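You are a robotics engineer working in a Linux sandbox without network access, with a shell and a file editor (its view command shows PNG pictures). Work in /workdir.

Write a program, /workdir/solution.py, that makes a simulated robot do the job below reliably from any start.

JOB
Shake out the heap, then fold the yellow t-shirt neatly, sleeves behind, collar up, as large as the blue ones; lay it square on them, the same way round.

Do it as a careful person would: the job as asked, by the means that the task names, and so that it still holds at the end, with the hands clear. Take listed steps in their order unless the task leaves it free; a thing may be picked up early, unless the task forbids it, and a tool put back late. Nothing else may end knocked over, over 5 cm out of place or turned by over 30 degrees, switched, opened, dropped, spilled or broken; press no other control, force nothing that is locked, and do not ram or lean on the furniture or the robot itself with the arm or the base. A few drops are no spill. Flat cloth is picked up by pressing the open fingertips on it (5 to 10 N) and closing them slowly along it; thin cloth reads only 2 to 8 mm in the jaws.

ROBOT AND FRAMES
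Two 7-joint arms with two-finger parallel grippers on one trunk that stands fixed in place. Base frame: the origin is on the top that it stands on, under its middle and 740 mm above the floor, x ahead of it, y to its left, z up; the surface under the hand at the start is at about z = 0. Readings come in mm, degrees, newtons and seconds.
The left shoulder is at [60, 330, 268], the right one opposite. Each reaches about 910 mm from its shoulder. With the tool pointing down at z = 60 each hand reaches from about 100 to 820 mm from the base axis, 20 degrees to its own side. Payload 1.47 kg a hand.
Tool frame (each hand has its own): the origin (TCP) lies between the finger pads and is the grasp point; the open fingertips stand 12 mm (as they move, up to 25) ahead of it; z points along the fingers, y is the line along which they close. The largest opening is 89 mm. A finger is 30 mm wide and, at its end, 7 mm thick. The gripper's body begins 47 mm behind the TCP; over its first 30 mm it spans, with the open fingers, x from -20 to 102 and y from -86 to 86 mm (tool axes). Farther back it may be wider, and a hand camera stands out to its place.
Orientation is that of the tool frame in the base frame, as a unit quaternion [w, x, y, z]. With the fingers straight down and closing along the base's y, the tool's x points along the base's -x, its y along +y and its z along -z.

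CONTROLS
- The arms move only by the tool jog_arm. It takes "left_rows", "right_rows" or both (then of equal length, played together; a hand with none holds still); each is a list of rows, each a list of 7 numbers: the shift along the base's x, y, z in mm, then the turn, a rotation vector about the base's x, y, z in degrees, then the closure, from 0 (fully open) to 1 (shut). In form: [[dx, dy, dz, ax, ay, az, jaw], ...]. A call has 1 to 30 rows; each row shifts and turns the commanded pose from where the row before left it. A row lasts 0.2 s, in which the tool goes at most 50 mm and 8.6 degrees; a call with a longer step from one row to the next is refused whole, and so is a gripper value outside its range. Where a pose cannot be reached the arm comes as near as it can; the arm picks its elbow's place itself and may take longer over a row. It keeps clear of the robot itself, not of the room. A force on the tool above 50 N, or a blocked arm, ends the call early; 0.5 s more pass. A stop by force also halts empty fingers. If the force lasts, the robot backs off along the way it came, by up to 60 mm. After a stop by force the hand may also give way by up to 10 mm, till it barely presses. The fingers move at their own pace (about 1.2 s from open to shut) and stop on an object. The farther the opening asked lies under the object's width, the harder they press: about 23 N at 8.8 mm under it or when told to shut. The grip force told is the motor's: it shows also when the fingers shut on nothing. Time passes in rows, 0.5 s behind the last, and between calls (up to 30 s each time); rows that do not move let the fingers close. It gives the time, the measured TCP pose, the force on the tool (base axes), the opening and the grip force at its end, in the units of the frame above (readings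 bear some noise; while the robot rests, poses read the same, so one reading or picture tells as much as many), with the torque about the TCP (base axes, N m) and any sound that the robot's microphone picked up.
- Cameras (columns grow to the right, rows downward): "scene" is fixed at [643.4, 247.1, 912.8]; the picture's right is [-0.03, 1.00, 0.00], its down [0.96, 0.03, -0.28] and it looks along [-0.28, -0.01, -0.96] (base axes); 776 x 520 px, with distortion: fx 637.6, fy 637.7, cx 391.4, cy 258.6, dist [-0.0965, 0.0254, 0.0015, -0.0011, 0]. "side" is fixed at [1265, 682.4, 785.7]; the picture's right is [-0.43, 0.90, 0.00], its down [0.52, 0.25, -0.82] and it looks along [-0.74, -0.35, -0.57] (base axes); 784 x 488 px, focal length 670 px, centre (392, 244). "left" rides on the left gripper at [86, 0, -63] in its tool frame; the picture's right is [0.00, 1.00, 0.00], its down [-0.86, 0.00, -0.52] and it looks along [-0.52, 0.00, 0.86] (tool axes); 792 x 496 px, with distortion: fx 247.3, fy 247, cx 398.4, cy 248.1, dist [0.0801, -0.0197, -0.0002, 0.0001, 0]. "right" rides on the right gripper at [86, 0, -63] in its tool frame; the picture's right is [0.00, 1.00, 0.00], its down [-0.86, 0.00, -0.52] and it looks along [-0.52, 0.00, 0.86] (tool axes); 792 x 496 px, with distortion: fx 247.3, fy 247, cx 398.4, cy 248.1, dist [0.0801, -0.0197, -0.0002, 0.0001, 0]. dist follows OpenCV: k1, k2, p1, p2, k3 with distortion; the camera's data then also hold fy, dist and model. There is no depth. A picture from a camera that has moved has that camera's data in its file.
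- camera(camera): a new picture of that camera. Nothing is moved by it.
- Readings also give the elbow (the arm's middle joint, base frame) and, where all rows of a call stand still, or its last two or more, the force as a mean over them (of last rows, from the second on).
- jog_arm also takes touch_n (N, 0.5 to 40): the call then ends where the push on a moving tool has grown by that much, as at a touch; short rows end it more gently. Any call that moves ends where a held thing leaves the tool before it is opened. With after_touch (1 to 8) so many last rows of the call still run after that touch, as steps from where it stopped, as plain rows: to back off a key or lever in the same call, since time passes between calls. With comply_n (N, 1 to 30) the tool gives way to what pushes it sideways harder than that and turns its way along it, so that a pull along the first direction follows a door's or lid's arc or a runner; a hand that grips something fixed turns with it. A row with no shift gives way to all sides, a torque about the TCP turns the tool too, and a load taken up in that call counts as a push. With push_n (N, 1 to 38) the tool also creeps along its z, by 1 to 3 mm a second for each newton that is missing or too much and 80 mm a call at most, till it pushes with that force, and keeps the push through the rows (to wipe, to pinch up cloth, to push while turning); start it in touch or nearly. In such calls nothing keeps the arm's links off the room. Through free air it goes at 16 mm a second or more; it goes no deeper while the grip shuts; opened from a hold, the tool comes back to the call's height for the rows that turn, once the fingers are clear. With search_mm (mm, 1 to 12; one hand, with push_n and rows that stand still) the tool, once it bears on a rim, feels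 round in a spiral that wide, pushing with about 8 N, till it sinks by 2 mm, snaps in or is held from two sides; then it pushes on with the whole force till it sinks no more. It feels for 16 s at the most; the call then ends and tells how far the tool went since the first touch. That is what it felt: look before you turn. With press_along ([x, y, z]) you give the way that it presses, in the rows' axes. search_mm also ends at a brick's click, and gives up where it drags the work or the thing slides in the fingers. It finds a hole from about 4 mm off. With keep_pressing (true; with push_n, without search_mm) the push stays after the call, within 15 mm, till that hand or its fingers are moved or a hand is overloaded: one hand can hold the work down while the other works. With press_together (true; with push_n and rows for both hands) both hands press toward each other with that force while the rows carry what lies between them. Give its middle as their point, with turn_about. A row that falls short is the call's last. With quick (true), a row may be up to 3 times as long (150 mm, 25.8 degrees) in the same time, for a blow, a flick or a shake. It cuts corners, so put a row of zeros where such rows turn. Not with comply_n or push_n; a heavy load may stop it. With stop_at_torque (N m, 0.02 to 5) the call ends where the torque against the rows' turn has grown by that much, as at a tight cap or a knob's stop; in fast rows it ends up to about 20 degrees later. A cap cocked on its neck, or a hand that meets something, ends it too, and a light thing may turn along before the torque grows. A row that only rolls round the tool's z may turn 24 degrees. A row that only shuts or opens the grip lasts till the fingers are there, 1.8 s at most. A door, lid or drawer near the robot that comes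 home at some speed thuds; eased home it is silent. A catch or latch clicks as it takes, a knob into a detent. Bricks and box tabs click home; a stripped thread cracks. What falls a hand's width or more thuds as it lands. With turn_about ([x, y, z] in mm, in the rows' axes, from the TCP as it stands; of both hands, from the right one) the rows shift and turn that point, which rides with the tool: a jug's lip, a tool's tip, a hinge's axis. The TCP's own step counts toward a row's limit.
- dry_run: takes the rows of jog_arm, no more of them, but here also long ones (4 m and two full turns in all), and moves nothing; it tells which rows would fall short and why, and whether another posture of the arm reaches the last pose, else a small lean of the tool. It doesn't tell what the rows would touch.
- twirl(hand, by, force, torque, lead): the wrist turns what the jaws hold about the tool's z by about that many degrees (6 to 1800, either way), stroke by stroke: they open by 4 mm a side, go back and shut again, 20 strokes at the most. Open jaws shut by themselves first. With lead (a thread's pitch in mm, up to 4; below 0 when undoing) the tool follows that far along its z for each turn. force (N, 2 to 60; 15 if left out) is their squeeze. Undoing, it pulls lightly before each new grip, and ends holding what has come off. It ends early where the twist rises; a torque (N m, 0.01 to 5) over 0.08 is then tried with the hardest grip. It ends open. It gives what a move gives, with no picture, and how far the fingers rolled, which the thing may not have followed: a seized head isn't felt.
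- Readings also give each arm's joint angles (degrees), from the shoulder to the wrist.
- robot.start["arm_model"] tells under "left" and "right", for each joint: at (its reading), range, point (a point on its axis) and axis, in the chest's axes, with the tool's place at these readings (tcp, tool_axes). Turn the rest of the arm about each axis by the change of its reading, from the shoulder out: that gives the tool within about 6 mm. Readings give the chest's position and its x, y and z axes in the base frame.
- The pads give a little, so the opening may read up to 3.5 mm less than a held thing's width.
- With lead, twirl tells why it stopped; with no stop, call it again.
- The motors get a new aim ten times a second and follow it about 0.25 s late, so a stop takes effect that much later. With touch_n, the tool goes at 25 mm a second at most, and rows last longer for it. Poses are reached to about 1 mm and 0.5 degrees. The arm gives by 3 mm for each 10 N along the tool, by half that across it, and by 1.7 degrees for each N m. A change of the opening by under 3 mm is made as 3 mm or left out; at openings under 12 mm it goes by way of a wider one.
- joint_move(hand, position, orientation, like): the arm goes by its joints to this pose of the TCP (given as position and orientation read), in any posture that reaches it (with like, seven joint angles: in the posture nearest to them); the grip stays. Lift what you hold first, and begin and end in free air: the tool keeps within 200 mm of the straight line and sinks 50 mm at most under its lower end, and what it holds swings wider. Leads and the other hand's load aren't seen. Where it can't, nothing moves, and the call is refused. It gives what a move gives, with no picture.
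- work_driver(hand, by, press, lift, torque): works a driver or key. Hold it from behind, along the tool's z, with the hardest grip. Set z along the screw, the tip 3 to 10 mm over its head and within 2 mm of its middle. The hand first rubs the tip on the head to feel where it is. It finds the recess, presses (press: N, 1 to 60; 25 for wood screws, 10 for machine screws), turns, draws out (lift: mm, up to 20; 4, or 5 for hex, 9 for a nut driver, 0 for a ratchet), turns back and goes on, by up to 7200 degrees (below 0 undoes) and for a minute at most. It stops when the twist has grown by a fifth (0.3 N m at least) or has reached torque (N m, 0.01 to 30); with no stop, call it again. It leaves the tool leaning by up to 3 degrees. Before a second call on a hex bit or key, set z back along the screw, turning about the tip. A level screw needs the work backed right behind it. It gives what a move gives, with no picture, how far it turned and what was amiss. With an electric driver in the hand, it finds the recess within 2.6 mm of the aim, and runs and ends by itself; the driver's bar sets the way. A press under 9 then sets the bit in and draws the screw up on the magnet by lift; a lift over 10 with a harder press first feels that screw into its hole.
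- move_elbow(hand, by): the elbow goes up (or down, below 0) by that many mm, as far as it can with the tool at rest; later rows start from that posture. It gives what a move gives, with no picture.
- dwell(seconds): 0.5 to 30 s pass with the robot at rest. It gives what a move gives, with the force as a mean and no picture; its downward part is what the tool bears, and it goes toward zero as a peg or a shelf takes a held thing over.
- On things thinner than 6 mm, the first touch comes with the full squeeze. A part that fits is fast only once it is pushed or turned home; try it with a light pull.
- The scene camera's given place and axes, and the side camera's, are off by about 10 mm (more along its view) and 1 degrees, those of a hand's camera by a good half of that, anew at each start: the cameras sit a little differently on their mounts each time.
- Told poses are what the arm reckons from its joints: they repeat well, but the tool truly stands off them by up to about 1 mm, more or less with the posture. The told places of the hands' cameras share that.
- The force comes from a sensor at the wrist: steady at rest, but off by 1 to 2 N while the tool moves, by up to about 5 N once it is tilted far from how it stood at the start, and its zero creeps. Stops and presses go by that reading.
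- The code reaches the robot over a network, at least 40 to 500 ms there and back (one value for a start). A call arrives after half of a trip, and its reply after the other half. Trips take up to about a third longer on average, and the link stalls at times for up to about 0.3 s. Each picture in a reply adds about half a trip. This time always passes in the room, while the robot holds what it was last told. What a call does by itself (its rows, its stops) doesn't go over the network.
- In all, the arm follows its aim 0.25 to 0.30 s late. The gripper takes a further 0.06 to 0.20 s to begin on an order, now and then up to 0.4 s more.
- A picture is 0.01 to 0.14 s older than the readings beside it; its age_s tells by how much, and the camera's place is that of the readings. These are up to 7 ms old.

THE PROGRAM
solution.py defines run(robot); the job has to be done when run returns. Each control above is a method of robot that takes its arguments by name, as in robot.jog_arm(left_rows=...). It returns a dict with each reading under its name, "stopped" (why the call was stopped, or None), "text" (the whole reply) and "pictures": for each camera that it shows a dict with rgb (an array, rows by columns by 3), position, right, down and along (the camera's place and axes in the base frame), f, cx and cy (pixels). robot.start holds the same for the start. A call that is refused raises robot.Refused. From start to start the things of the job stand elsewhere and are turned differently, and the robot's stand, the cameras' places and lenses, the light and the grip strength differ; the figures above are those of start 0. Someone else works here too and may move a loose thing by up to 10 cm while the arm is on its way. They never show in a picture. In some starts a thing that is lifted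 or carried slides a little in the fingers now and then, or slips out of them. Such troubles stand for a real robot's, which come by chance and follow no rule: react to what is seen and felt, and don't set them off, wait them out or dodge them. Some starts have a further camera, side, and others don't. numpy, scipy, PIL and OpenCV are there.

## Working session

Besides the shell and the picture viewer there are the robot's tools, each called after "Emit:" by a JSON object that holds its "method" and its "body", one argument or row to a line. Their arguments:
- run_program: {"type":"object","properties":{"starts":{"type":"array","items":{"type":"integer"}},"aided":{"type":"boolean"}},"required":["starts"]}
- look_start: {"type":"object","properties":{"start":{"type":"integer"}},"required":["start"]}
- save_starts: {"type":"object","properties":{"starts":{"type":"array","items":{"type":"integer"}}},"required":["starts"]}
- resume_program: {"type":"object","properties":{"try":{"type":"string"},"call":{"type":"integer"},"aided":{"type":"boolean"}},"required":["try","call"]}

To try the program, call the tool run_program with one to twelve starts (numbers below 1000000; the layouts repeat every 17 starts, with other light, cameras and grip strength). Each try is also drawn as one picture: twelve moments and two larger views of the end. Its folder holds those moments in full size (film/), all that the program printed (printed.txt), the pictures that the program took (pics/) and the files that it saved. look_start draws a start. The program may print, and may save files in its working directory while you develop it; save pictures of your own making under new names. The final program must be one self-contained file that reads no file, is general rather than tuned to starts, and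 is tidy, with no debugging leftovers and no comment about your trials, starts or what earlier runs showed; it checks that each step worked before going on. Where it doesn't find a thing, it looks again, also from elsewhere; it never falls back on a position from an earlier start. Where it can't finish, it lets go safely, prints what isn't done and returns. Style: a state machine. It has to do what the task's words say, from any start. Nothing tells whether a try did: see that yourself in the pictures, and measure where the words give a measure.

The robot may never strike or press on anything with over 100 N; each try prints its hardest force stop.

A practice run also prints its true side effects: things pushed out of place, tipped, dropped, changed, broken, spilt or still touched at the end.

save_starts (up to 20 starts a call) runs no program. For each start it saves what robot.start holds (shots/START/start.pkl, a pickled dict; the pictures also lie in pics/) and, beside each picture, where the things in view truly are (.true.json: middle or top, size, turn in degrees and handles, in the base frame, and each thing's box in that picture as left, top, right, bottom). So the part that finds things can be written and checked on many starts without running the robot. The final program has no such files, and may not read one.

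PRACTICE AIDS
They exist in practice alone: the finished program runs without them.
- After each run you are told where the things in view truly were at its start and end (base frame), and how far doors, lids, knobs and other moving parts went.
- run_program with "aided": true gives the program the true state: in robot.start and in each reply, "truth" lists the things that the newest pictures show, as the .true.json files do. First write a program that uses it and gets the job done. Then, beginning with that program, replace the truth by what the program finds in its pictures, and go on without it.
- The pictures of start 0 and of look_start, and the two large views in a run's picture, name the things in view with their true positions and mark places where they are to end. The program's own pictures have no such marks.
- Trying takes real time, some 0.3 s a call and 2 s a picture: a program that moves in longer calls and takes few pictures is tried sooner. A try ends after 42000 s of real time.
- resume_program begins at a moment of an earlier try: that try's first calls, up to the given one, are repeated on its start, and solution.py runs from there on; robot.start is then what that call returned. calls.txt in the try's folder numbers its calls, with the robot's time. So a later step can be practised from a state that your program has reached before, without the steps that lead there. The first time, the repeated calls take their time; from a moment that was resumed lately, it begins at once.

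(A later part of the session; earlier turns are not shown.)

```bash
cd /workdir && python - <<'EOF'
import sys; sys.path.insert(0,'/workdir/dev')
from ed import edit
edit('src/f_plans.py',
('''            spot = min(self.last_lays().values(), key=lambda option: option[0])[1].spot
            if proven[self.nearness(spot).argmax()] > 0.5:
                break
            with contextlib.suppress(NoWay):
                self.rehearse(spot)
                proven += self.nearness(spot)
''','''            spot = self.home
            if proven[self.nearness(spot).argmax()] > 0.5:
                break
            with contextlib.suppress(NoWay):
                self.rehearse(spot)
                proven += self.nearness(spot)
'''),
('''        self.folding -= self.folding.min()
        self.holding = {hold: self.holding_after(hold) for hold in (*HOLDS.values(), ONE_HAND)}
''','''        self.holding = {hold: self.holding_after(hold) for hold in (*HOLDS.values(), ONE_HAND)}
        self.home, self.again = self.frames[self.folding.argmin()], {}
        self.weigh(0)
'''),
('''            self.folding = self.folding + 25 * self.nearness(frame, 80)
            raise
        extra = sum(max(course.strain - 3, 0) + 4 for course in courses) - 26
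        self.folding = self.folding + extra * self.nearness(frame)

    def last_lays(self):
        """For each side at which the left hand may end: the cost of the best laying for folding, and that laying."""
        return {side: self.layings(dict.fromkeys(HANDS), HOLDS["HH"], {side: self.folding})[0] for side in (1, -1)}

    def liking(self, hold, sureness, lies_open, keeping_side):
        """How much is left to do after a laying from this hold, at each spot, by the side at which the left hand ends."""
        last, holding = self.last_lays(), self.holding[hold]
        least, best = min(last.values(), key=lambda option: option[0])
        if hold is not HOLDS["HH"]:
            astray = norm(self.frames.at((0, 240)) - best.spot.at((0, 240)))
            return dict.fromkeys((1, -1), 0.7 * holding.min(0) + 0.1 * holding.max(0) + astray / 50)
        # One more laying brings the back up if the hands take the hem the right way round, two more do in any case.
        after = {face: HANDLING + np.minimum.reduce([holding[0] + last[face][0] - least, holding[1] + last[-face][0] - least,
                                                     holding.min(0) + HANDLING]) for face in (1, -1)}
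        flat = 0.7 if lies_open else 0.25
        after[1] = flat * np.minimum(self.folding - least, after[1]) + (1 - flat) * after[1]
        return {side: sureness * ((after[side * keeping_side] if keeping_side else (after[1] + after[-1]) / 2) - HANDLING / 2)
                + (1 - sureness) * holding.min(0) for side in (1, -1)}
''','''            self.weigh(25 * self.nearness(frame, 80))
            raise
        self.weigh((sum(max(course.strain - 3, 0) + 4 for course in courses) - 26) * self.nearness(frame))

    def weigh(self, extra):
        """Add to the cost of folding at each spot. Then reckon the best spot anew, and the cost of going on from each
        by another laying. The side at which the left hand must end for the back to come up stays the same
        from one laying to the next, unless the hem is laid so that the hands can swap corners."""
        hem, hands = HOLDS["HH"], dict.fromkeys(HANDS)
        self.folding = self.folding + extra
        last = {side: self.layings(hands, hem, {side: self.folding})[0] for side in (1, -1)}
        least, best = min(last.values(), key=lambda option: option[0])
        self.folding, self.home, left = self.folding - least, best.spot, {side: last[side][0] - least for side in last}

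        def again():
            return {face: HANDLING + np.minimum(self.holding[hem][0] + left[face], self.holding[hem][1] + left[-face]) for face in (1, -1)}

        worse = -best.side
        left[worse] = min(left[worse], self.layings(hands, hem, {side: again()[side * worse] for side in (1, -1)})[0][0])
        self.again = again()

    def liking(self, hold, sureness, lies_open, keeping_side):
        """How much is left to do after a laying from this hold, at each spot, by the side at which the left hand ends."""
        holding = self.holding[hold]
        if hold is not HOLDS["HH"]:
            astray = norm(self.frames.at((0, 240)) - self.home.at((0, 240)))
            return dict.fromkeys((1, -1), 0.7 * holding.min(0) + 0.1 * holding.max(0) + astray / 50)
        flat = 0.7 if lies_open else 0.25
        after = {1: flat * np.minimum(self.folding, self.again[1]) + (1 - flat) * self.again[1], -1: self.again[-1]}
        return {side: sureness * ((after[side * keeping_side] if keeping_side else (after[1] + after[-1]) / 2) - HANDLING)
                + (1 - sureness) * holding.min(0) for side in (1, -1)}
'''),
('''        home = frames.at((0, 240))[self.folding.argmin()]
        direct = all(grip and not gateway(handler.bases, grip.held, home) for grip in grips.values())
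''','''        direct = all(grip and not gateway(handler.bases, grip.held, self.home.at((0, 240))) for grip in grips.values())
'''),
('''        self.handler, self.room, self.size = handler, handler.room, size

    def misfit''','''        self.handler, self.room, self.size = handler, handler.room, size
        self.gate_short = 0     # how short of the pile the last way through a gate ended

    def misfit'''),
('''            moves += [Move(course.cost / 2 + later, course, goal, True) for course in self.lifts(outline, packet, goal)]
''','''            gate = gateway(self.handler.bases, packet.origin, goal.at((0, -120)))
            for course in self.lifts(outline, packet, goal, gate) if not gate or short >= self.gate_short else ():
                moves.append(Move(course.cost / 2 + later, course, goal, True))
                self.gate_short = min(short, 80) if gate else self.gate_short
'''),
('''            if any(move.cost < later + 6 for move in moves)''','''            if any(move.cost < later + 6 or move.lifted and move.course.strain < 5 for move in moves)'''),
('''    def lifts(self, outline, packet, goal):''','''    def lifts(self, outline, packet, goal, gate):'''),
('''        gate = gateway(handler.bases, packet.origin, goal.at((0, -120)))
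        for _, grips in handler''','''        for _, grips in handler'''))
edit('src/b_arm.py',
('''        self.rng = np.random.default_rng(0)
''','''        self.rng = np.random.default_rng(0)
        self.known = collections.defaultdict(list)      # the settings of courses found so far, by their length
'''),
('''and pair the best of each hand."""''','''and pair the best of each hand.
        Those of earlier courses are tried too."""'''),
('''        self.choose(pairs)
''','''        self.choose(np.array([*pairs, *self.planner.known[len(self.play)][-12:]]) * (self.play > 0))
'''))
edit('src/e_moves.py',
('''        best.grips = grips
        return best if best.strain <= 10 else None
''','''        if best.strain > 10:
            return None
        best.grips = grips
        self.planner.known[len(best.play)].append(best.settled)
        return best
'''))
edit('dev/hooks.py',
("timed(Handler,'go_on',lambda s,r,c,k:'key %d strain %.1f'%(k,c.strain) if c.strain>5 else '')",
'''go_on=Course.go_on
def spy_go_on(c,key,postures):
    at=int(np.argmin(np.abs(c.stages-key))); dq={h[0]:R1(np.degrees(postures[h]-c.postures[h][at])) for h in c.hands}; before=c.strain; r=go_on(c,key,postures)
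    if c.strain>5 or max(np.abs(d).max() for d in dq.values())>14:
        print('  GO_ON key %d strain %.1f (planned %.1f) dq'%(key,c.strain,before),dq,{h[0]:R1(np.degrees(postures[h])) for h in c.hands},flush=True)
        if c.strain>10: pickle.dump(c,open('course%d.pkl'%(time.time()%1e5),'wb'))
    return r
Course.go_on=spy_go_on'''))
EOF
cat > /tmp/t4.py <<'EOF'
import sys; sys.path.insert(0,'/workdir/dev')
from spots import *
import hooks
ims=[]
for i in map(int,sys.argv[1:]):
    h=handler(i); F=Folder(h,SIZE); C=Carrier(h,SIZE); t=time.time(); print('==',i); S=Spots(h,F,C); print('  spots %.0fs'%(time.time()-t),len(S.folding),'short',C.gate_short); im,px=canvas(h)
    for keep,col in((1,(0,0,255)),(-1,(0,140,0))):
        c,l=S.layings(dict.fromkeys(HANDS),HOLDS['HH'],S.liking(HOLDS['HH'],1,True,keep))[0]; f=l.spot; print('  keep',keep,'side',l.side,'cost %.1f'%c,f.origin[:2].round(),f.angle,l.lift,'holding',S.holding[HOLDS['HH']][:,S.nearness(f).argmax()]); cv2.polylines(im,[px(f.at(pattern()))],True,col,1)
    for n in range(2): f=Frame(S.home.origin+np.random.normal(size=3)*15,S.home.angle+np.random.normal()*4); 
    with contextlib.suppress(NoWay): S.rehearse(f)
    y=[t for t in Kin(i).truth if 'yellow' in t['name']]
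    if y: cv2.circle(im,px(np.array(y[0]['centre'])),20,(0,200,230),2)
    cv2.putText(im,str(i),(5,20),0,.7,(0,0,0),2); ims.append(im)
sheet(ims)
EOF
export OPENBLAS_NUM_THREADS=1; (python /tmp/t4.py 3 4 5 6 7 10 > /tmp/o2.txt 2>&1 & python /tmp/t4.py 0 1 8 2 13 14 > /tmp/o1.txt 2>&1; cp /tmp/m.jpg /tmp/m1.jpg; wait); cat /tmp/o1.txt /tmp/o2.txt
```

```text
== 0
  REHEARSE [327, 511] 324 folding -5.7 4s
  spots 6s 14314 short 0
  keep 1 side 1 cost 30.7 [709. 214.] 132.0 0.87 holding [ 1.1 40. ]
  keep -1 side -1 cost -5.5 [348. 489.] 324.0 1 holding [40.   1.2]
  REHEARSE [330, 539] 329 folding 5.7 4s
== 1
  REHEARSE [327, 511] 324 folding -5.6 4s
  spots 6s 14156 short 0
  keep 1 side 1 cost 31.1 [327. 511.] 324.0 1 holding [40.   4.6]
  keep -1 side -1 cost -5.4 [348. 489.] 324.0 1 holding [40.   1.2]
  REHEARSE [352, 509] 330 folding 23.7 5s
== 8
  REHEARSE FAILED the arms cannot fold the shirt in half where it lies 3s
  REHEARSE [263, 404] 348 folding -2.8 8s
  spots 12s 14293 short 0
  keep 1 side 1 cost 28.2 [518.  23.] 96.0 0.87 holding [0.3 1.4]
  keep -1 side -1 cost -7.5 [263. 404.] 348.0 1 holding [40.   0.3]
  REHEARSE [253, 432] 343 folding 2.9 6s
== 2
  REHEARSE [599, 2] 216 folding -2.6 13s
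  spots 14s 14787 short 40
  keep 1 side 1 cost -7.3 [599.   2.] 216.0 1 holding [ 1.1 34.8]
  keep -1 side -1 cost 6.9 [302. 129.] 276.0 1 holding [2.1 0.1]
  REHEARSE [609, 3] 219 folding -2.6 7s
== 13
  REHEARSE [555, 46] 216 folding -5.5 20s
  spots 22s 14509 short 40
  keep 1 side 1 cost -6.5 [555.  46.] 216.0 1 holding [ 1. 40.]
  keep -1 side 1 cost 8.7 [407. 152.] 240.0 1 holding [1.8 1.7]
  REHEARSE [566, 67] 215 folding 13.7 8s
== 14
  REHEARSE [124, -258] 36 folding -11.4 8s
  spots 10s 13641 short 0
  keep 1 side 1 cost 10.1 [ 357. -237.] 108.0 1 holding [4.4 6.6]
  keep -1 side -1 cost -2.1 [ 124. -258.] 36.0 1 holding [40.   9.5]
  REHEARSE FAILED the shirt does not lie on the bare table 1s
== 3
  REHEARSE [555, 46] 216 folding -5.5 8s
  spots 9s 13976 short 0
  keep 1 side 1 cost -6.5 [555.  46.] 216.0 1 holding [ 1. 40.]
  keep -1 side 1 cost 8.7 [407. 152.] 240.0 1 holding [1.9 1.8]
  REHEARSE [571, 44] 219 folding -5.5 6s
== 4
  REHEARSE [555, 46] 216 folding -5.5 16s
  spots 18s 14439 short 40
  keep 1 side 1 cost -6.5 [555.  46.] 216.0 1 holding [ 1. 40.]
  keep -1 side 1 cost 8.7 [407. 152.] 240.0 1 holding [1.8 1.7]
  REHEARSE [547, 58] 220 folding -5.5 7s
== 5
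  REHEARSE [555, 46] 216 folding -5.5 19s
  spots 21s 14335 short 40
  keep 1 side 1 cost -6.5 [555.  46.] 216.0 1 holding [ 1. 40.]
  keep -1 side 1 cost 8.6 [407. 152.] 240.0 1 holding [1.8 1.7]
  REHEARSE [564, 25] 222 folding 28.7 10s
== 6
  REHEARSE FAILED the arms cannot bring the folded shirt to the pile from there 39s
  REHEARSE [599, -83] 204 folding -4.2 7s
  spots 49s 14205 short 0
  keep 1 side 1 cost -7.1 [599. -83.] 204.0 1 holding [ 0.  33.4]
  keep -1 side -1 cost 6.0 [260. 172.] 288.0 0.87 holding [5.7 1.4]
  REHEARSE [596, -92] 205 folding -4.2 5s
== 7
  REHEARSE [599, 2] 216 folding -2.6 10s
  spots 12s 14369 short 40
  keep 1 side 1 cost -7.3 [599.   2.] 216.0 1 holding [ 1.1 34.9]
  keep -1 side -1 cost 7.0 [302. 129.] 276.0 1 holding [2.1 0.1]
  REHEARSE [603, -8] 217 folding -2.6 7s
== 10
  REHEARSE [599, 2] 216 folding -2.7 23s
  spots 25s 14423 short 80
  keep 1 side 1 cost -7.3 [599.   2.] 216.0 1 holding [ 1.1 34.9]
  keep -1 side -1 cost 7.0 [302. 129.] 276.0 1 holding [2.1 0.1]
  REHEARSE [583, 16] 218 folding -0.6 6s
```

```bash
cd /workdir && python - <<'EOF'
import sys; sys.path.insert(0,'/workdir/dev')
from ed import edit
edit('src/e_moves.py',
('''    def free(self, points, overlap=0.0):
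        """How far the points lie from the walls and the robot's feet, and from the table's edges and the pile,
        which they may overlap by so much."""
        gaps = [norm(points[..., :2] - post[:2]) - post[2] - 12 for post in self.planner.posts[:3]]
        return np.minimum.reduce(gaps + [self.room.from_walls(points), self.room.on_table(points) + 0.7 * overlap,
                                         self.room.pile.outside(points) + overlap])
''','''    def free(self, points, over_edge=0.0, over_pile=0.0):
        """How far the points lie from the walls and the robot's feet, and from the table's edges and the pile,
        which they may overlap by so much."""
        gaps = [norm(points[..., :2] - post[:2]) - post[2] - 12 for post in self.planner.posts[:3]]
        return np.minimum.reduce(gaps + [self.room.from_walls(points), self.room.on_table(points) + over_edge,
                                         self.room.pile.outside(points) + over_pile])

    def footing(self, points):
        """How far the points lie from where the fingers find nothing level to press on."""
        return np.minimum(self.free(points, 0, 500), np.abs(self.room.pile.outside(points)))
'''))
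edit('src/g_eyes.py',('self.handler.free(beyond, 500) > 0','self.handler.free(beyond, 500, 500) > 0'),
('''
    def keeping_side(self, grips):
        """At which side the left hand must end for the back to come up, if these grips are at the hem; 0 if not known."""
        if not self.face or len(grips) < 2:
            return 0
        return self.face * np.sign((grips["left"].held - grips["right"].held) @ self.frame.side)
''',''))
edit('src/f_plans.py',
('''    how far and how wide the cloth hangs, and where on the laid cloth it is likely to be taken next."""

    def __init__(self, worth, span, hang, width, next_grips):
        self.worth, self.span, self.hang, self.width, self.next_grips = worth, span, hang, width, next_grips
''','''    how far and how wide the cloth hangs, where on the laid cloth it is likely to be taken next,
    and how far it is drawn along in laying it down."""

    def __init__(self, worth, span, hang, width, next_grips, trail=None):
        self.worth, self.span, self.hang, self.width, self.next_grips = worth, span, hang, width, next_grips
        self.trail = trail or hang + 70
'''),
('''ONE_HAND = Hold(0.25, 0, 520, 220, [(0, 40), (0, 480)])
''','''ONE_HAND = Hold(0.25, 0, 520, 220, [(0, 40), (0, 480)])
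# Only the hem is laid out, wherever there is room, for the hands to swap its corners.
SWAP = Hold(0.93, 315, 450, 340, HOLDS["HH"].next_grips, trail=210)
'''),
('''(hold.width + 100 * (hold.span > 0), hold.hang) + (0, hold.hang / 2))''','''(hold.width + 100 * (hold.span > 0), hold.trail) + (0, hold.trail / 2 - 30))'''),
('15 + self.SHARES * (self.hold.hang + 70)])','15 + np.minimum(self.SHARES * (self.hold.hang + 70), self.hold.trail)])'),
('0 if self.hold is HOLDS["HH"] else 35','0 if self.hold in (HOLDS["HH"], SWAP) else 35'),
('''        gaps = handler.free(frames.at(outline), np.maximum(np.abs(outline[:, 0]) - 135, 0))
''','''        beyond = np.maximum(np.abs(outline[:, 0]) - 135, 0)
        gaps = handler.free(frames.at(outline), 0.7 * beyond, beyond)
'''),
('''        usable = handler.free(frames.at([(0, 20), (0, 150), (0, 300)])).min(1) > 30
''','''        usable = handler.free(frames.at([(0, 20), (0, 150), (0, 260)]), 0, 500).min(1) > 30
'''),
('''for hold in (*HOLDS.values(), ONE_HAND)}
''','''for hold in (*HOLDS.values(), ONE_HAND)}
'''),
('''        places = self.frames.at(hold.next_grips) + 8 * UP
        return np.minimum([self.handler.pair_cost(places[:, [k]], places[:, [1 - k]]) for k in (0, 1)], 40)
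''','''        places = self.frames.at(hold.next_grips) + 8 * UP
        shaky = (np.maximum(45 - self.handler.footing(places), 0) ** 2).sum(1) / (40 if hold is HOLDS["HH"] else 200)
        return np.minimum([self.handler.pair_cost(places[:, [k]], places[:, [1 - k]]) + shaky for k in (0, 1)], 60)
'''),
('''        worse = -best.side
        left[worse] = min(left[worse], self.layings(hands, hem, {side: again()[side * worse] for side in (1, -1)})[0][0])
''','''        worse = -best.side
        swapping = {side: again()[side * worse] for side in (1, -1)}
        left[worse] = min(left[worse], *(self.layings(hands, hold, swapping)[0][0] for hold in (hem, SWAP)))
'''),
('''    def liking(self, hold, sureness, lies_open, keeping_side):
        """How much is left to do after a laying from this hold, at each spot, by the side at which the left hand ends."""
        holding = self.holding[hold]
        if hold is not HOLDS["HH"]:
''','''    def liking(self, hold, sureness, keeping_side):
        """How much is left to do after a laying from this hold, at each spot, by the side at which the left hand ends."""
        holding = self.holding[HOLDS["HH"] if hold is SWAP else hold]
        if hold not in (HOLDS["HH"], SWAP):
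'''),
('''        flat = 0.7 if lies_open else 0.25
''','''        flat = 0 if hold is SWAP else 0.7 if sureness == 1 else 0.25
'''),
('''np.linspace(0, hold.hang + 20, 5)), -1)
        cramped = (np.maximum(30 - handler.free(frames.at(footprint.reshape(-1, 2)), 25), 0) ** 2).mean(1) / 60
        starts = frames.at([(-hold.span / 2, hold.hang + 85), (hold.span / 2, hold.hang + 85)])
''','''np.linspace(0, max(hold.trail - 50, 330), 5)), -1)
        gaps = handler.free(frames.at(footprint.reshape(-1, 2)), 18, 500 if hold is SWAP else 25)
        cramped = (np.maximum(30 - gaps, 0) ** 2).mean(1) / 60
        starts = frames.at([(-hold.span / 2, hold.trail + 15), (hold.span / 2, hold.trail + 15)])
'''),
('''                cost = base[near] + low + (handler.pair_cost(paths["left"], paths["right"]) if len(hands) == 2
                                           else handler.reach[hands[0]].path_cost(paths[hands[0]]))
''','''                hard = handler.pair_cost(paths["left"], paths["right"]) if len(hands) == 2 else handler.reach[hands[0]].path_cost(paths[hands[0]])
                cost = base[near] + low + hard + 60 * (hard > 36)
'''))
edit('src/h_holds.py',
('''    """Grips to take the shirt up by, the hold that they are hoped to give, and how sure that is.
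    The span between the hands is that of the hold, unless the cloth between the grips lies straight."""

    def __init__(self, hold, grips, sureness, worth, straight=False):
        self.hold, self.grips, self.sureness, self.worth, self.straight = hold, grips, sureness, worth, straight
        self.span = norm(grips[0].held - grips[1].held) if straight else hold.span
''','''    """Grips to take the shirt up by, the hold that they are hoped to give, and how sure that is.
    The span between the hands is that of the hold, unless the cloth between the grips lies straight.
    With the face of the shirt known, the first grip is at its side 1."""

    def __init__(self, hold, grips, sureness, worth, straight=False, face=0):
        self.hold, self.grips, self.sureness, self.worth, self.straight, self.face = hold, grips, sureness, worth, straight, face
        self.span = norm(grips[0].held - grips[1].held) if straight else hold.span

    def keeping_side(self, grips):
        """At which side the left hand must end for the back to come up; 0 if that is not known."""
        return self.face if grips.get("left") is self.grips[0] else -self.face
'''),
('''        self.missed = []        # where the jaws have found no cloth since then
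''','''        self.missed = []        # where the jaws have found no cloth since then
        self.hem = None         # the frame and the face of the shirt, if it was last laid down by its hem for sure
'''),
('''        step = self.room.pile.outside(middles)
        usable = (self.handler.free(middles, 500) > 25) & ((step > 25) | (step < -25))
''','''        usable = self.handler.footing(middles) > 22
'''),
('''        middles, peaks = outline.rim + HEAP_DEPTH * outline.inward, []
''','''        hem = (spread.frame, spread.face) if spread.open else self.hem
        found = self.hem_choices(outline, *hem) if hem else []
        hem_found, middles, peaks = bool(found), outline.rim + HEAP_DEPTH * outline.inward, []
'''),
('''min(chances[best], 1), Grip(''','''min(chances[best], 0.99), Grip('''),
('''        found = [Choice(ONE_HAND''','''        found += [Choice(ONE_HAND'''),
('''< hold.span + 60:
''','''< hold.span + 60 and not (hem_found and hold is HOLDS["HH"]):
'''),
('''        return found + (self.hem_choice(outline, spread.frame) if spread.open else [])

    def hem_choice(self, outline, frame):
        """The choice, if there is one, of the hem corners of a shirt that lies open."""
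''','''        return found

    def hem_choices(self, outline, frame, face):
        """The choices of the hem corners, if they show where the frame has them."""
'''),
('''        if not self.usable(np.array([grip.middle for grip in grips])).all():
            return []
        return [Choice(HOLDS["HH"], grips, 1, 1.2, norm(tips[0] - tips[1]) > 2 * HEM[0] - 18)]
''','''        corners = frame.local(np.array(tips))
        if np.abs(np.abs(corners) - HEM).max() > 75 or not self.usable(np.array([grip.middle for grip in grips])).all():
            return []
        straight = norm(tips[0] - tips[1]) > 2 * HEM[0] - 18
        return [Choice(hold, grips, 1, 1.2 * hold.worth, straight, face) for hold in (HOLDS["HH"], SWAP)[:1 + abs(face)]]

    def note(self, choice, laying, grips, area):
        """Keep in mind how the shirt, which covered so much, has been taken up and is laid down."""
        self.used.append((choice.hold, area))
        self.hem = (laying.spot, choice.keeping_side(grips) * laying.side) if choice.sureness == 1 else None
'''),
('spots.liking(choice.hold, choice.sureness, spread.open, spread.keeping_side(grips))','spots.liking(choice.hold, choice.sureness, choice.keeping_side(grips))'),
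('''        vain = sum(last is hold and after < 1.1 * before for (last, before), after in list(zip(self.used, areas))[-4:])
        return 1 if spread.flat else (0.7 if spread.open else 0.55) ** vain
''','''        alike = (HOLDS["HH"], SWAP) if hold is SWAP else (hold,)
        vain = sum(last in alike and after < 1.1 * before for (last, before), after in list(zip(self.used, areas))[-4:])
        return 1 if spread.flat else (0.75 if spread.open or self.hem else 0.55) ** vain
'''))
edit('src/i_job.py',
('''        self.shaker.used.append((choice.hold, self.spread.area))
''','''        self.shaker.note(choice, laying, course.grips, self.spread.area)
'''),
('''        if not choice.straight:
''','''        if not choice.straight or not self.spread.open:
'''),
('''            self.spread, self.folds = Spread(self.outline, 0), None
''','''            self.spread, self.folds, self.shaker.hem = Spread(self.outline, 0), None, None
'''))
edit('dev/hooks.py',("s.spread.keeping_side(c.grips)","choice.keeping_side(c.grips)"),("+['one'])[0]","+['swap' if choice.hold is SWAP else 'one'])[0]"))
EOF
cat > /tmp/t4.py <<'EOF'
import sys; sys.path.insert(0,'/workdir/dev')
from spots import *
import hooks
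ims=[]
for i in map(int,sys.argv[1:]):
    h=handler(i); F=Folder(h,SIZE); C=Carrier(h,SIZE); t=time.time(); print('==',i); S=Spots(h,F,C); print('  spots %.0fs'%(time.time()-t),len(S.folding),'short',C.gate_short); im,px=canvas(h)
    for keep,col in((1,(0,0,255)),(-1,(0,140,0))):
      for hold in(HOLDS['HH'],SWAP):
        c,l=S.layings(dict.fromkeys(HANDS),hold,S.liking(hold,1,keep))[0]; f=l.spot; print('  keep',keep,hold.trail,'side',l.side,'cost %.1f'%c,f.origin[:2].round(),f.angle,l.lift,'holding',S.holding[HOLDS['HH']][:,S.nearness(f).argmax()])
        if c<15 and (hold is not SWAP or keep*S.layings(dict.fromkeys(HANDS),HOLDS['HH'],{1:S.folding,-1:S.folding})[0][1].side<0): cv2.polylines(im,[px(f.at(pattern() if hold is not SWAP else [(170,0),(170,210),(0,260),(-170,210),(-170,0)]))],True,col,1)
    cv2.putText(im,str(i),(5,20),0,.7,(0,0,0),2); ims.append(im)
sheet(ims)
EOF
export OPENBLAS_NUM_THREADS=1; python /tmp/t4.py 0 1 8 11 13 14
```

```text
== 0
  REHEARSE [327, 511] 324 folding -5.7 4s
  spots 6s 19146 short 0
  keep 1 520 side -1 cost 18.5 [327. 468.] 336.0 1 holding [41.5  0.3]
  keep 1 210 side -1 cost 4.0 [390. 235.] 36.0 1 holding [0.9 1.3]
  keep -1 520 side -1 cost -5.5 [348. 489.] 324.0 1 holding [41.6  1.2]
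  keep -1 210 side 1 cost 2.1 [581. 214.] 144.0 1 holding [ 0. 60.]
== 1
  REHEARSE [327, 511] 324 folding -5.6 3s
  spots 5s 19146 short 0
  keep 1 520 side -1 cost 18.5 [327. 468.] 336.0 1 holding [41.5  0.3]
  keep 1 210 side -1 cost 4.0 [390. 235.] 36.0 1 holding [0.9 1.3]
  keep -1 520 side -1 cost -5.5 [348. 489.] 324.0 1 holding [41.6  1.2]
  keep -1 210 side 1 cost 2.1 [581. 214.] 144.0 1 holding [ 0. 60.]
== 8
  REHEARSE FAILED the arms cannot fold the shirt in half where it lies 2s
  REHEARSE [263, 404] 348 folding -2.7 6s
  spots 10s 19148 short 0
  keep 1 520 side -1 cost 18.5 [327. 468.] 336.0 1 holding [41.5  0.3]
  keep 1 210 side -1 cost 4.0 [390. 235.] 36.0 1 holding [0.9 1.3]
  keep -1 520 side -1 cost -7.5 [263. 404.] 348.0 1 holding [60.   0.3]
  keep -1 210 side 1 cost 2.1 [581. 214.] 144.0 1 holding [ 0. 60.]
== 11
  REHEARSE [327, 511] 324 folding -5.7 5s
  spots 7s 19146 short 0
  keep 1 520 side -1 cost 18.5 [327. 468.] 336.0 1 holding [41.5  0.3]
  keep 1 210 side -1 cost 4.0 [390. 235.] 36.0 1 holding [0.9 1.3]
  keep -1 520 side -1 cost -5.5 [348. 489.] 324.0 1 holding [41.6  1.2]
  keep -1 210 side 1 cost 2.1 [581. 214.] 144.0 1 holding [ 0. 60.]
== 13
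  REHEARSE [555, 46] 216 folding -5.5 22s
  spots 24s 19278 short 40
  keep 1 520 side 1 cost -3.2 [555.  46.] 216.0 1 holding [11.8 60. ]
  keep 1 210 side 1 cost 1.4 [407. -60.] 228.0 1 holding [ 0.  19.8]
  keep -1 520 side 1 cost 8.7 [407. 152.] 240.0 1 holding [1.8 1.7]
  keep -1 210 side 1 cost 1.6 [343.  46.] 252.0 1 holding [0.4 0. ]
== 14
  REHEARSE [124, -258] 36 folding -11.4 8s
  spots 10s 19526 short 0
  keep 1 520 side 1 cost 10.5 [ 400. -194.] 120.0 1 holding [3.6 2. ]
  keep 1 210 side -1 cost 4.7 [ 400. -237.] 324.0 1 holding [1.3 1. ]
  keep -1 520 side -1 cost -2.1 [ 124. -258.] 36.0 1 holding [44.9  9.5]
  keep -1 210 side -1 cost 2.4 [ 315. -279.] 348.0 1 holding [7.2 0.4]
```

```bash
cd /workdir; ls; wc -l src/*.py dev/*.py; cat solution.py
```

```text
data
dev
pics
q
runs
shots
solution.py
src
start0
   172 src/a_geom.py
   403 src/b_arm.py
   148 src/c_body.py
   304 src/d_sight.py
   398 src/e_moves.py
   453 src/f_plans.py
   159 src/g_eyes.py
   121 src/h_holds.py
   221 src/i_job.py
   155 src/z_weights.py
    70 dev/acts.py
    36 dev/aid.py
    47 dev/b1.py
    12 dev/build.py
    21 dev/charts.py
   416 dev/cloth.py
   121 dev/core.py
   118 dev/draw.py
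     5 dev/ed.py
    87 dev/exp005.py
    20 dev/fold1.py
    52 dev/foldtest.py
    60 dev/gaptest.py
    61 dev/gen.py
    83 dev/hooks.py
   189 dev/jit.py
   233 dev/lab.py
    14 dev/lib.py
    89 dev/mock.py
    48 dev/mock0.py
    12 dev/mont.py
    11 dev/ms.py
    74 dev/net.py
    25 dev/ov.py
    24 dev/piles.py
    23 dev/pinches.py
    14 dev/pm.py
    40 dev/pol.py
     7 dev/sheet.py
    24 dev/spots.py
    30 dev/stat1.py
    26 dev/steptest.py
    56 dev/table.py
    27 dev/top.py
    21 dev/why.py
    11 dev/z.py
  4741 total
import sys; sys.path.insert(0,'/workdir/dev')
from lab import run
```

```bash
cd /workdir; cat src/i_job.py
```

```text
# ---------------------------------------------------------------- the job

MOST_HANDLINGS, MOST_STEPS = 40, 150
ON_PILE = 16.0          # how far an edge of the folded shirt may end from the pile's
ALL_LAYERS = 2.2        # the least that the jaws read on both layers of an edge


class State(Enum):
    FIND_PILE = "finding the pile of blue shirts"
    INSPECT = "seeing how the yellow shirt lies"
    SHAKE_OUT = "shaking the shirt out"
    FOLD_SIDE = "folding a side in"
    CHECK_SIDES = "checking the folded sides"
    FOLD_HALF = "folding the shirt in half"
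    CHECK_PACKET = "checking the folded shirt"
    CARRY = "bringing the folded shirt onto the pile"
    DONE = "done"


# Where the job goes on after a trouble; a state that is not named here is tried again.
AFTER_TROUBLE = {State.SHAKE_OUT: State.INSPECT, State.FOLD_SIDE: State.CHECK_SIDES,
                 State.FOLD_HALF: State.CHECK_SIDES, State.CARRY: State.CHECK_PACKET}


class Job:
    """The state machine. Each state's method gives the next state; each handling is followed by a look."""

    def __init__(self, robot):
        self.body = Body(robot)
        views = [View(picture) for camera, picture in robot.start["pictures"].items() if camera != "side"]
        self.room = find_room(views, [arm.base for arm in self.body.arms.values()])
        self.handler = Handler(self.body, self.room)
        self.eyes, self.shaker = Eyes(self.handler), Shaker(self.handler)
        self.handlings, self.just_missed = 0, False
        self.size = self.planned_for = self.folder = self.carrier = self.spots = None
        self.expected = self.outline = self.views = self.spread = None      # where the shirt should be; what was seen
        self.frame = self.folds = self.side = self.tries = None             # folds and tries are kept for each side
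        self.packet, self.moves = None, 0

    def run(self):
        state = State.FIND_PILE
        try:
            for _ in range(MOST_STEPS):
                print(state.value)
                if state is State.DONE:
                    return
                state = self.step(state)
            raise Unfinished("too many steps have failed")
        except Unfinished as reason:
            self.let_go_safely()
            print(f"Not done: the yellow shirt does not lie folded on the pile. Stopped while {state.value}: {reason}.")

    def step(self, state):
        try:
            return getattr(self, state.name.lower())()
        except NoWay as trouble:
            return State.INSPECT if state is State.SHAKE_OUT else self.start_over(trouble)
        except (Trouble, self.body.robot.Refused, ValueError, IndexError) as trouble:
            self.report(trouble)
            self.let_go_safely()
            return AFTER_TROUBLE.get(state, state)

    # ---- what the states share

    def report(self, trouble):
        print(f"  {trouble}")

    def let_go_safely(self):
        for _ in range(3):
            with contextlib.suppress(Trouble, self.body.robot.Refused):
                return self.handler.let_go_anywhere()

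    def start_over(self, reason):
        self.report(reason)
        if self.folds is not None:
            self.spread, self.folds, self.shaker.hem = Spread(self.outline, 0), None, None
        return State.SHAKE_OUT

    def plan_ahead(self):
        """Work out the spots for folding, anew if the pile has moved."""
        if self.planned_for is None or norm(self.planned_for.corners() - self.room.pile.corners()).max() > 25:
            self.planned_for = self.room.pile
            self.spots = Spots(self.handler, self.folder, self.carrier)

    def see(self, height, views=None):
        self.outline, self.views = self.eyes.shirt(self.expected, height, views)
        self.expected = self.outline.points

    def take(self, course, height, keys, least=ALL_LAYERS):
        """Go to the course's grips, correct so many of its keys by a look from there, and pinch the cloth."""
        if self.handlings >= MOST_HANDLINGS:
            raise Unfinished(f"the shirt has been handled {MOST_HANDLINGS} times")
        self.handler.approach(course)
        for hand, grip in course.grips.items():
            course.places[hand][:keys] += self.eyes.aim(hand, grip, self.outline, height)
        self.handlings += 1
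        self.handler.pinch(course)
        held = self.handler.holding() if self.just_missed else self.handler.holding(least)
        empty = [grip.middle for hand, grip in course.grips.items() if hand not in held]
        self.just_missed, self.shaker.missed = bool(empty), self.shaker.missed + empty if empty else []
        if empty:
            raise Trouble("the jaws have not caught the cloth")

    def lay_down(self, course, speed, homeward=False):
        self.handler.carry(course, range(2, course.count - 2), speed, homeward)
        self.handler.let_go(course)

    # ---- the states

    def find_pile(self):
        self.expected = self.eyes.search(yellowness, 5000, "the yellow shirt")
        self.eyes.find_pile()
        self.size = self.room.pile.size + ROUNDING
        self.folder, self.carrier = Folder(self.handler, self.size), Carrier(self.handler, self.size)
        return State.INSPECT

    def inspect(self):
        self.folds = None
        self.see(4)
        self.spread = spread = Spread(self.outline, 1 + 0.04 * len(self.shaker.used))
        if spread.open:
            spread.face = self.eyes.face(spread.frame)
        ready = self.shaker.used and spread.flat and spread.face > 0
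        if ready or (self.shaker.used and self.room.pile.outside(self.outline.rim).min() < 110):
            self.eyes.follow_pile()
        self.plan_ahead()
        if not ready:
            return State.SHAKE_OUT
        self.spots.rehearse(spread.frame)
        self.frame, self.folds, self.tries, self.moves = spread.frame, {}, {1: 0, -1: 0}, 0
        return self.next_fold()

    def shake_out(self):
        choice, laying, course = self.shaker.plan(self.outline, self.spread, self.spots)
        self.take(course, 4, 2 * self.spread.open, 1.0)
        self.shaker.note(choice, laying, course.grips, self.spread.area)
        self.expected = laying.footprint()
        self.handler.carry(course, [1.18, 2, 3, 4], [130, 300, 420, 420])
        self.handler.check_course(course, 4)
        stages = {6: 300, 7: 300, 8: 300, 9: 300}.items()
        if not choice.straight or not self.spread.open:
            if len(course.hands) == 2:
                self.handler.stretch(course, 5)
            stages = [(5, 240), *[(5.45, 600), (5, 600)] * 2, *stages]
        self.handler.carry(course, *zip(*stages))
        self.handler.let_go(course)
        return State.INSPECT

    def next_fold(self):
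        """Choose the next fold from the outline: a side that sticks out, else the one in half."""
        for side in [*self.folds, *(side for side in (1, -1) if side not in self.folds)]:
            outs = side_profile(self.outline, self.frame, side)[1]
            line = self.folds.get(side, self.size[0] - self.folds.get(-side, self.size[0] / 2))
            edge = min(np.percentile(outs, 45), line + 20)
            if side in self.folds and np.sort(outs[3:-3])[2] < line - 32:
                return self.start_over("a side is folded in too far")
            if (outs < edge + 16).all():
                self.folds[side] = edge
                continue
            if self.tries[side] >= 5:
                return self.start_over("a side does not stay folded")
            self.side, self.folds[side] = side, line
            return State.FOLD_SIDE
        right, left = self.folds[1], self.folds[-1]
        if abs(right + left - self.size[0]) > 20 or abs(right - left) > 46:
            return self.start_over("the sides are not folded evenly to the pile's width")
        return State.FOLD_HALF

    def fold_side(self):
        courses = self.folder.side(self.outline, self.frame, self.side, self.folds[self.side], len(self.folds) == 2)
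        course = courses[self.tries[self.side] % len(courses)]
        self.take(course, 5, course.count)
        self.tries[self.side] += 1
        self.expected = self.frame.at(pattern(self.folds))
        self.lay_down(course, 200)
        return State.CHECK_SIDES

    def check_sides(self):
        self.see(6)
        moved = Frame(self.outline.centre - 0.52 * LENGTH * self.frame.up, self.frame.angle)
        points = pattern(self.folds)
        points = points[(points[:, 0] * self.side < 70) & (np.abs(points[:, 0]) < HEM[0] + 5)]
        self.frame = frame = fit_pattern(self.outline, points, [self.frame, moved])
        ends = frame.at([(out, up) for out in (-54, 0, 54) for up in (0, NAPE[1] + abs(out) / 5)])
        if np.abs(self.outline.inside(ends)).max() > 30:
            return State.INSPECT
        return self.next_fold()

    def fold_half(self):
        course, self.packet = self.folder.half(self.outline, self.frame)
        self.take(course, 8, course.count)
        self.expected = ring(self.packet.origin, 190)
        self.lay_down(course, 240)
        return State.CHECK_PACKET

    def check_packet(self):
        views = self.eyes.follow_pile()
        self.see(PACKET_HEIGHT, views if norm(self.packet.origin - self.room.pile.origin) < 90 else None)
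        self.packet = self.outline.box().facing(self.packet.angle)
        height = self.room.ground(self.packet.origin) + PACKET_HEIGHT
        flaws = packet_flaws(self.outline, self.views, self.packet, self.size, height)
        if max(flaws.values()) > 1 + 0.01 * self.handlings:
            self.plan_ahead()
            return self.start_over(f"the folded shirt is not neat: {max(flaws, key=flaws.get)}")
        if self.carrier.misfit(self.packet) < ON_PILE + 1.5 * min(self.moves, 5):
            return State.DONE
        return State.CARRY if self.moves < 7 else self.start_over("the folded shirt does not come to lie on the pile")

    def carry(self):
        move = self.carrier.plan(self.outline, self.packet)
        self.take(move.course, PACKET_HEIGHT, 3)
        self.moves += 1
        self.lay_down(move.course, 260 if move.lifted else 150, homeward=move.lifted)
        self.packet, self.expected = move.goal, ring(move.goal.origin, 190)
        return State.CHECK_PACKET


def run(robot):
    Job(robot).run()
```

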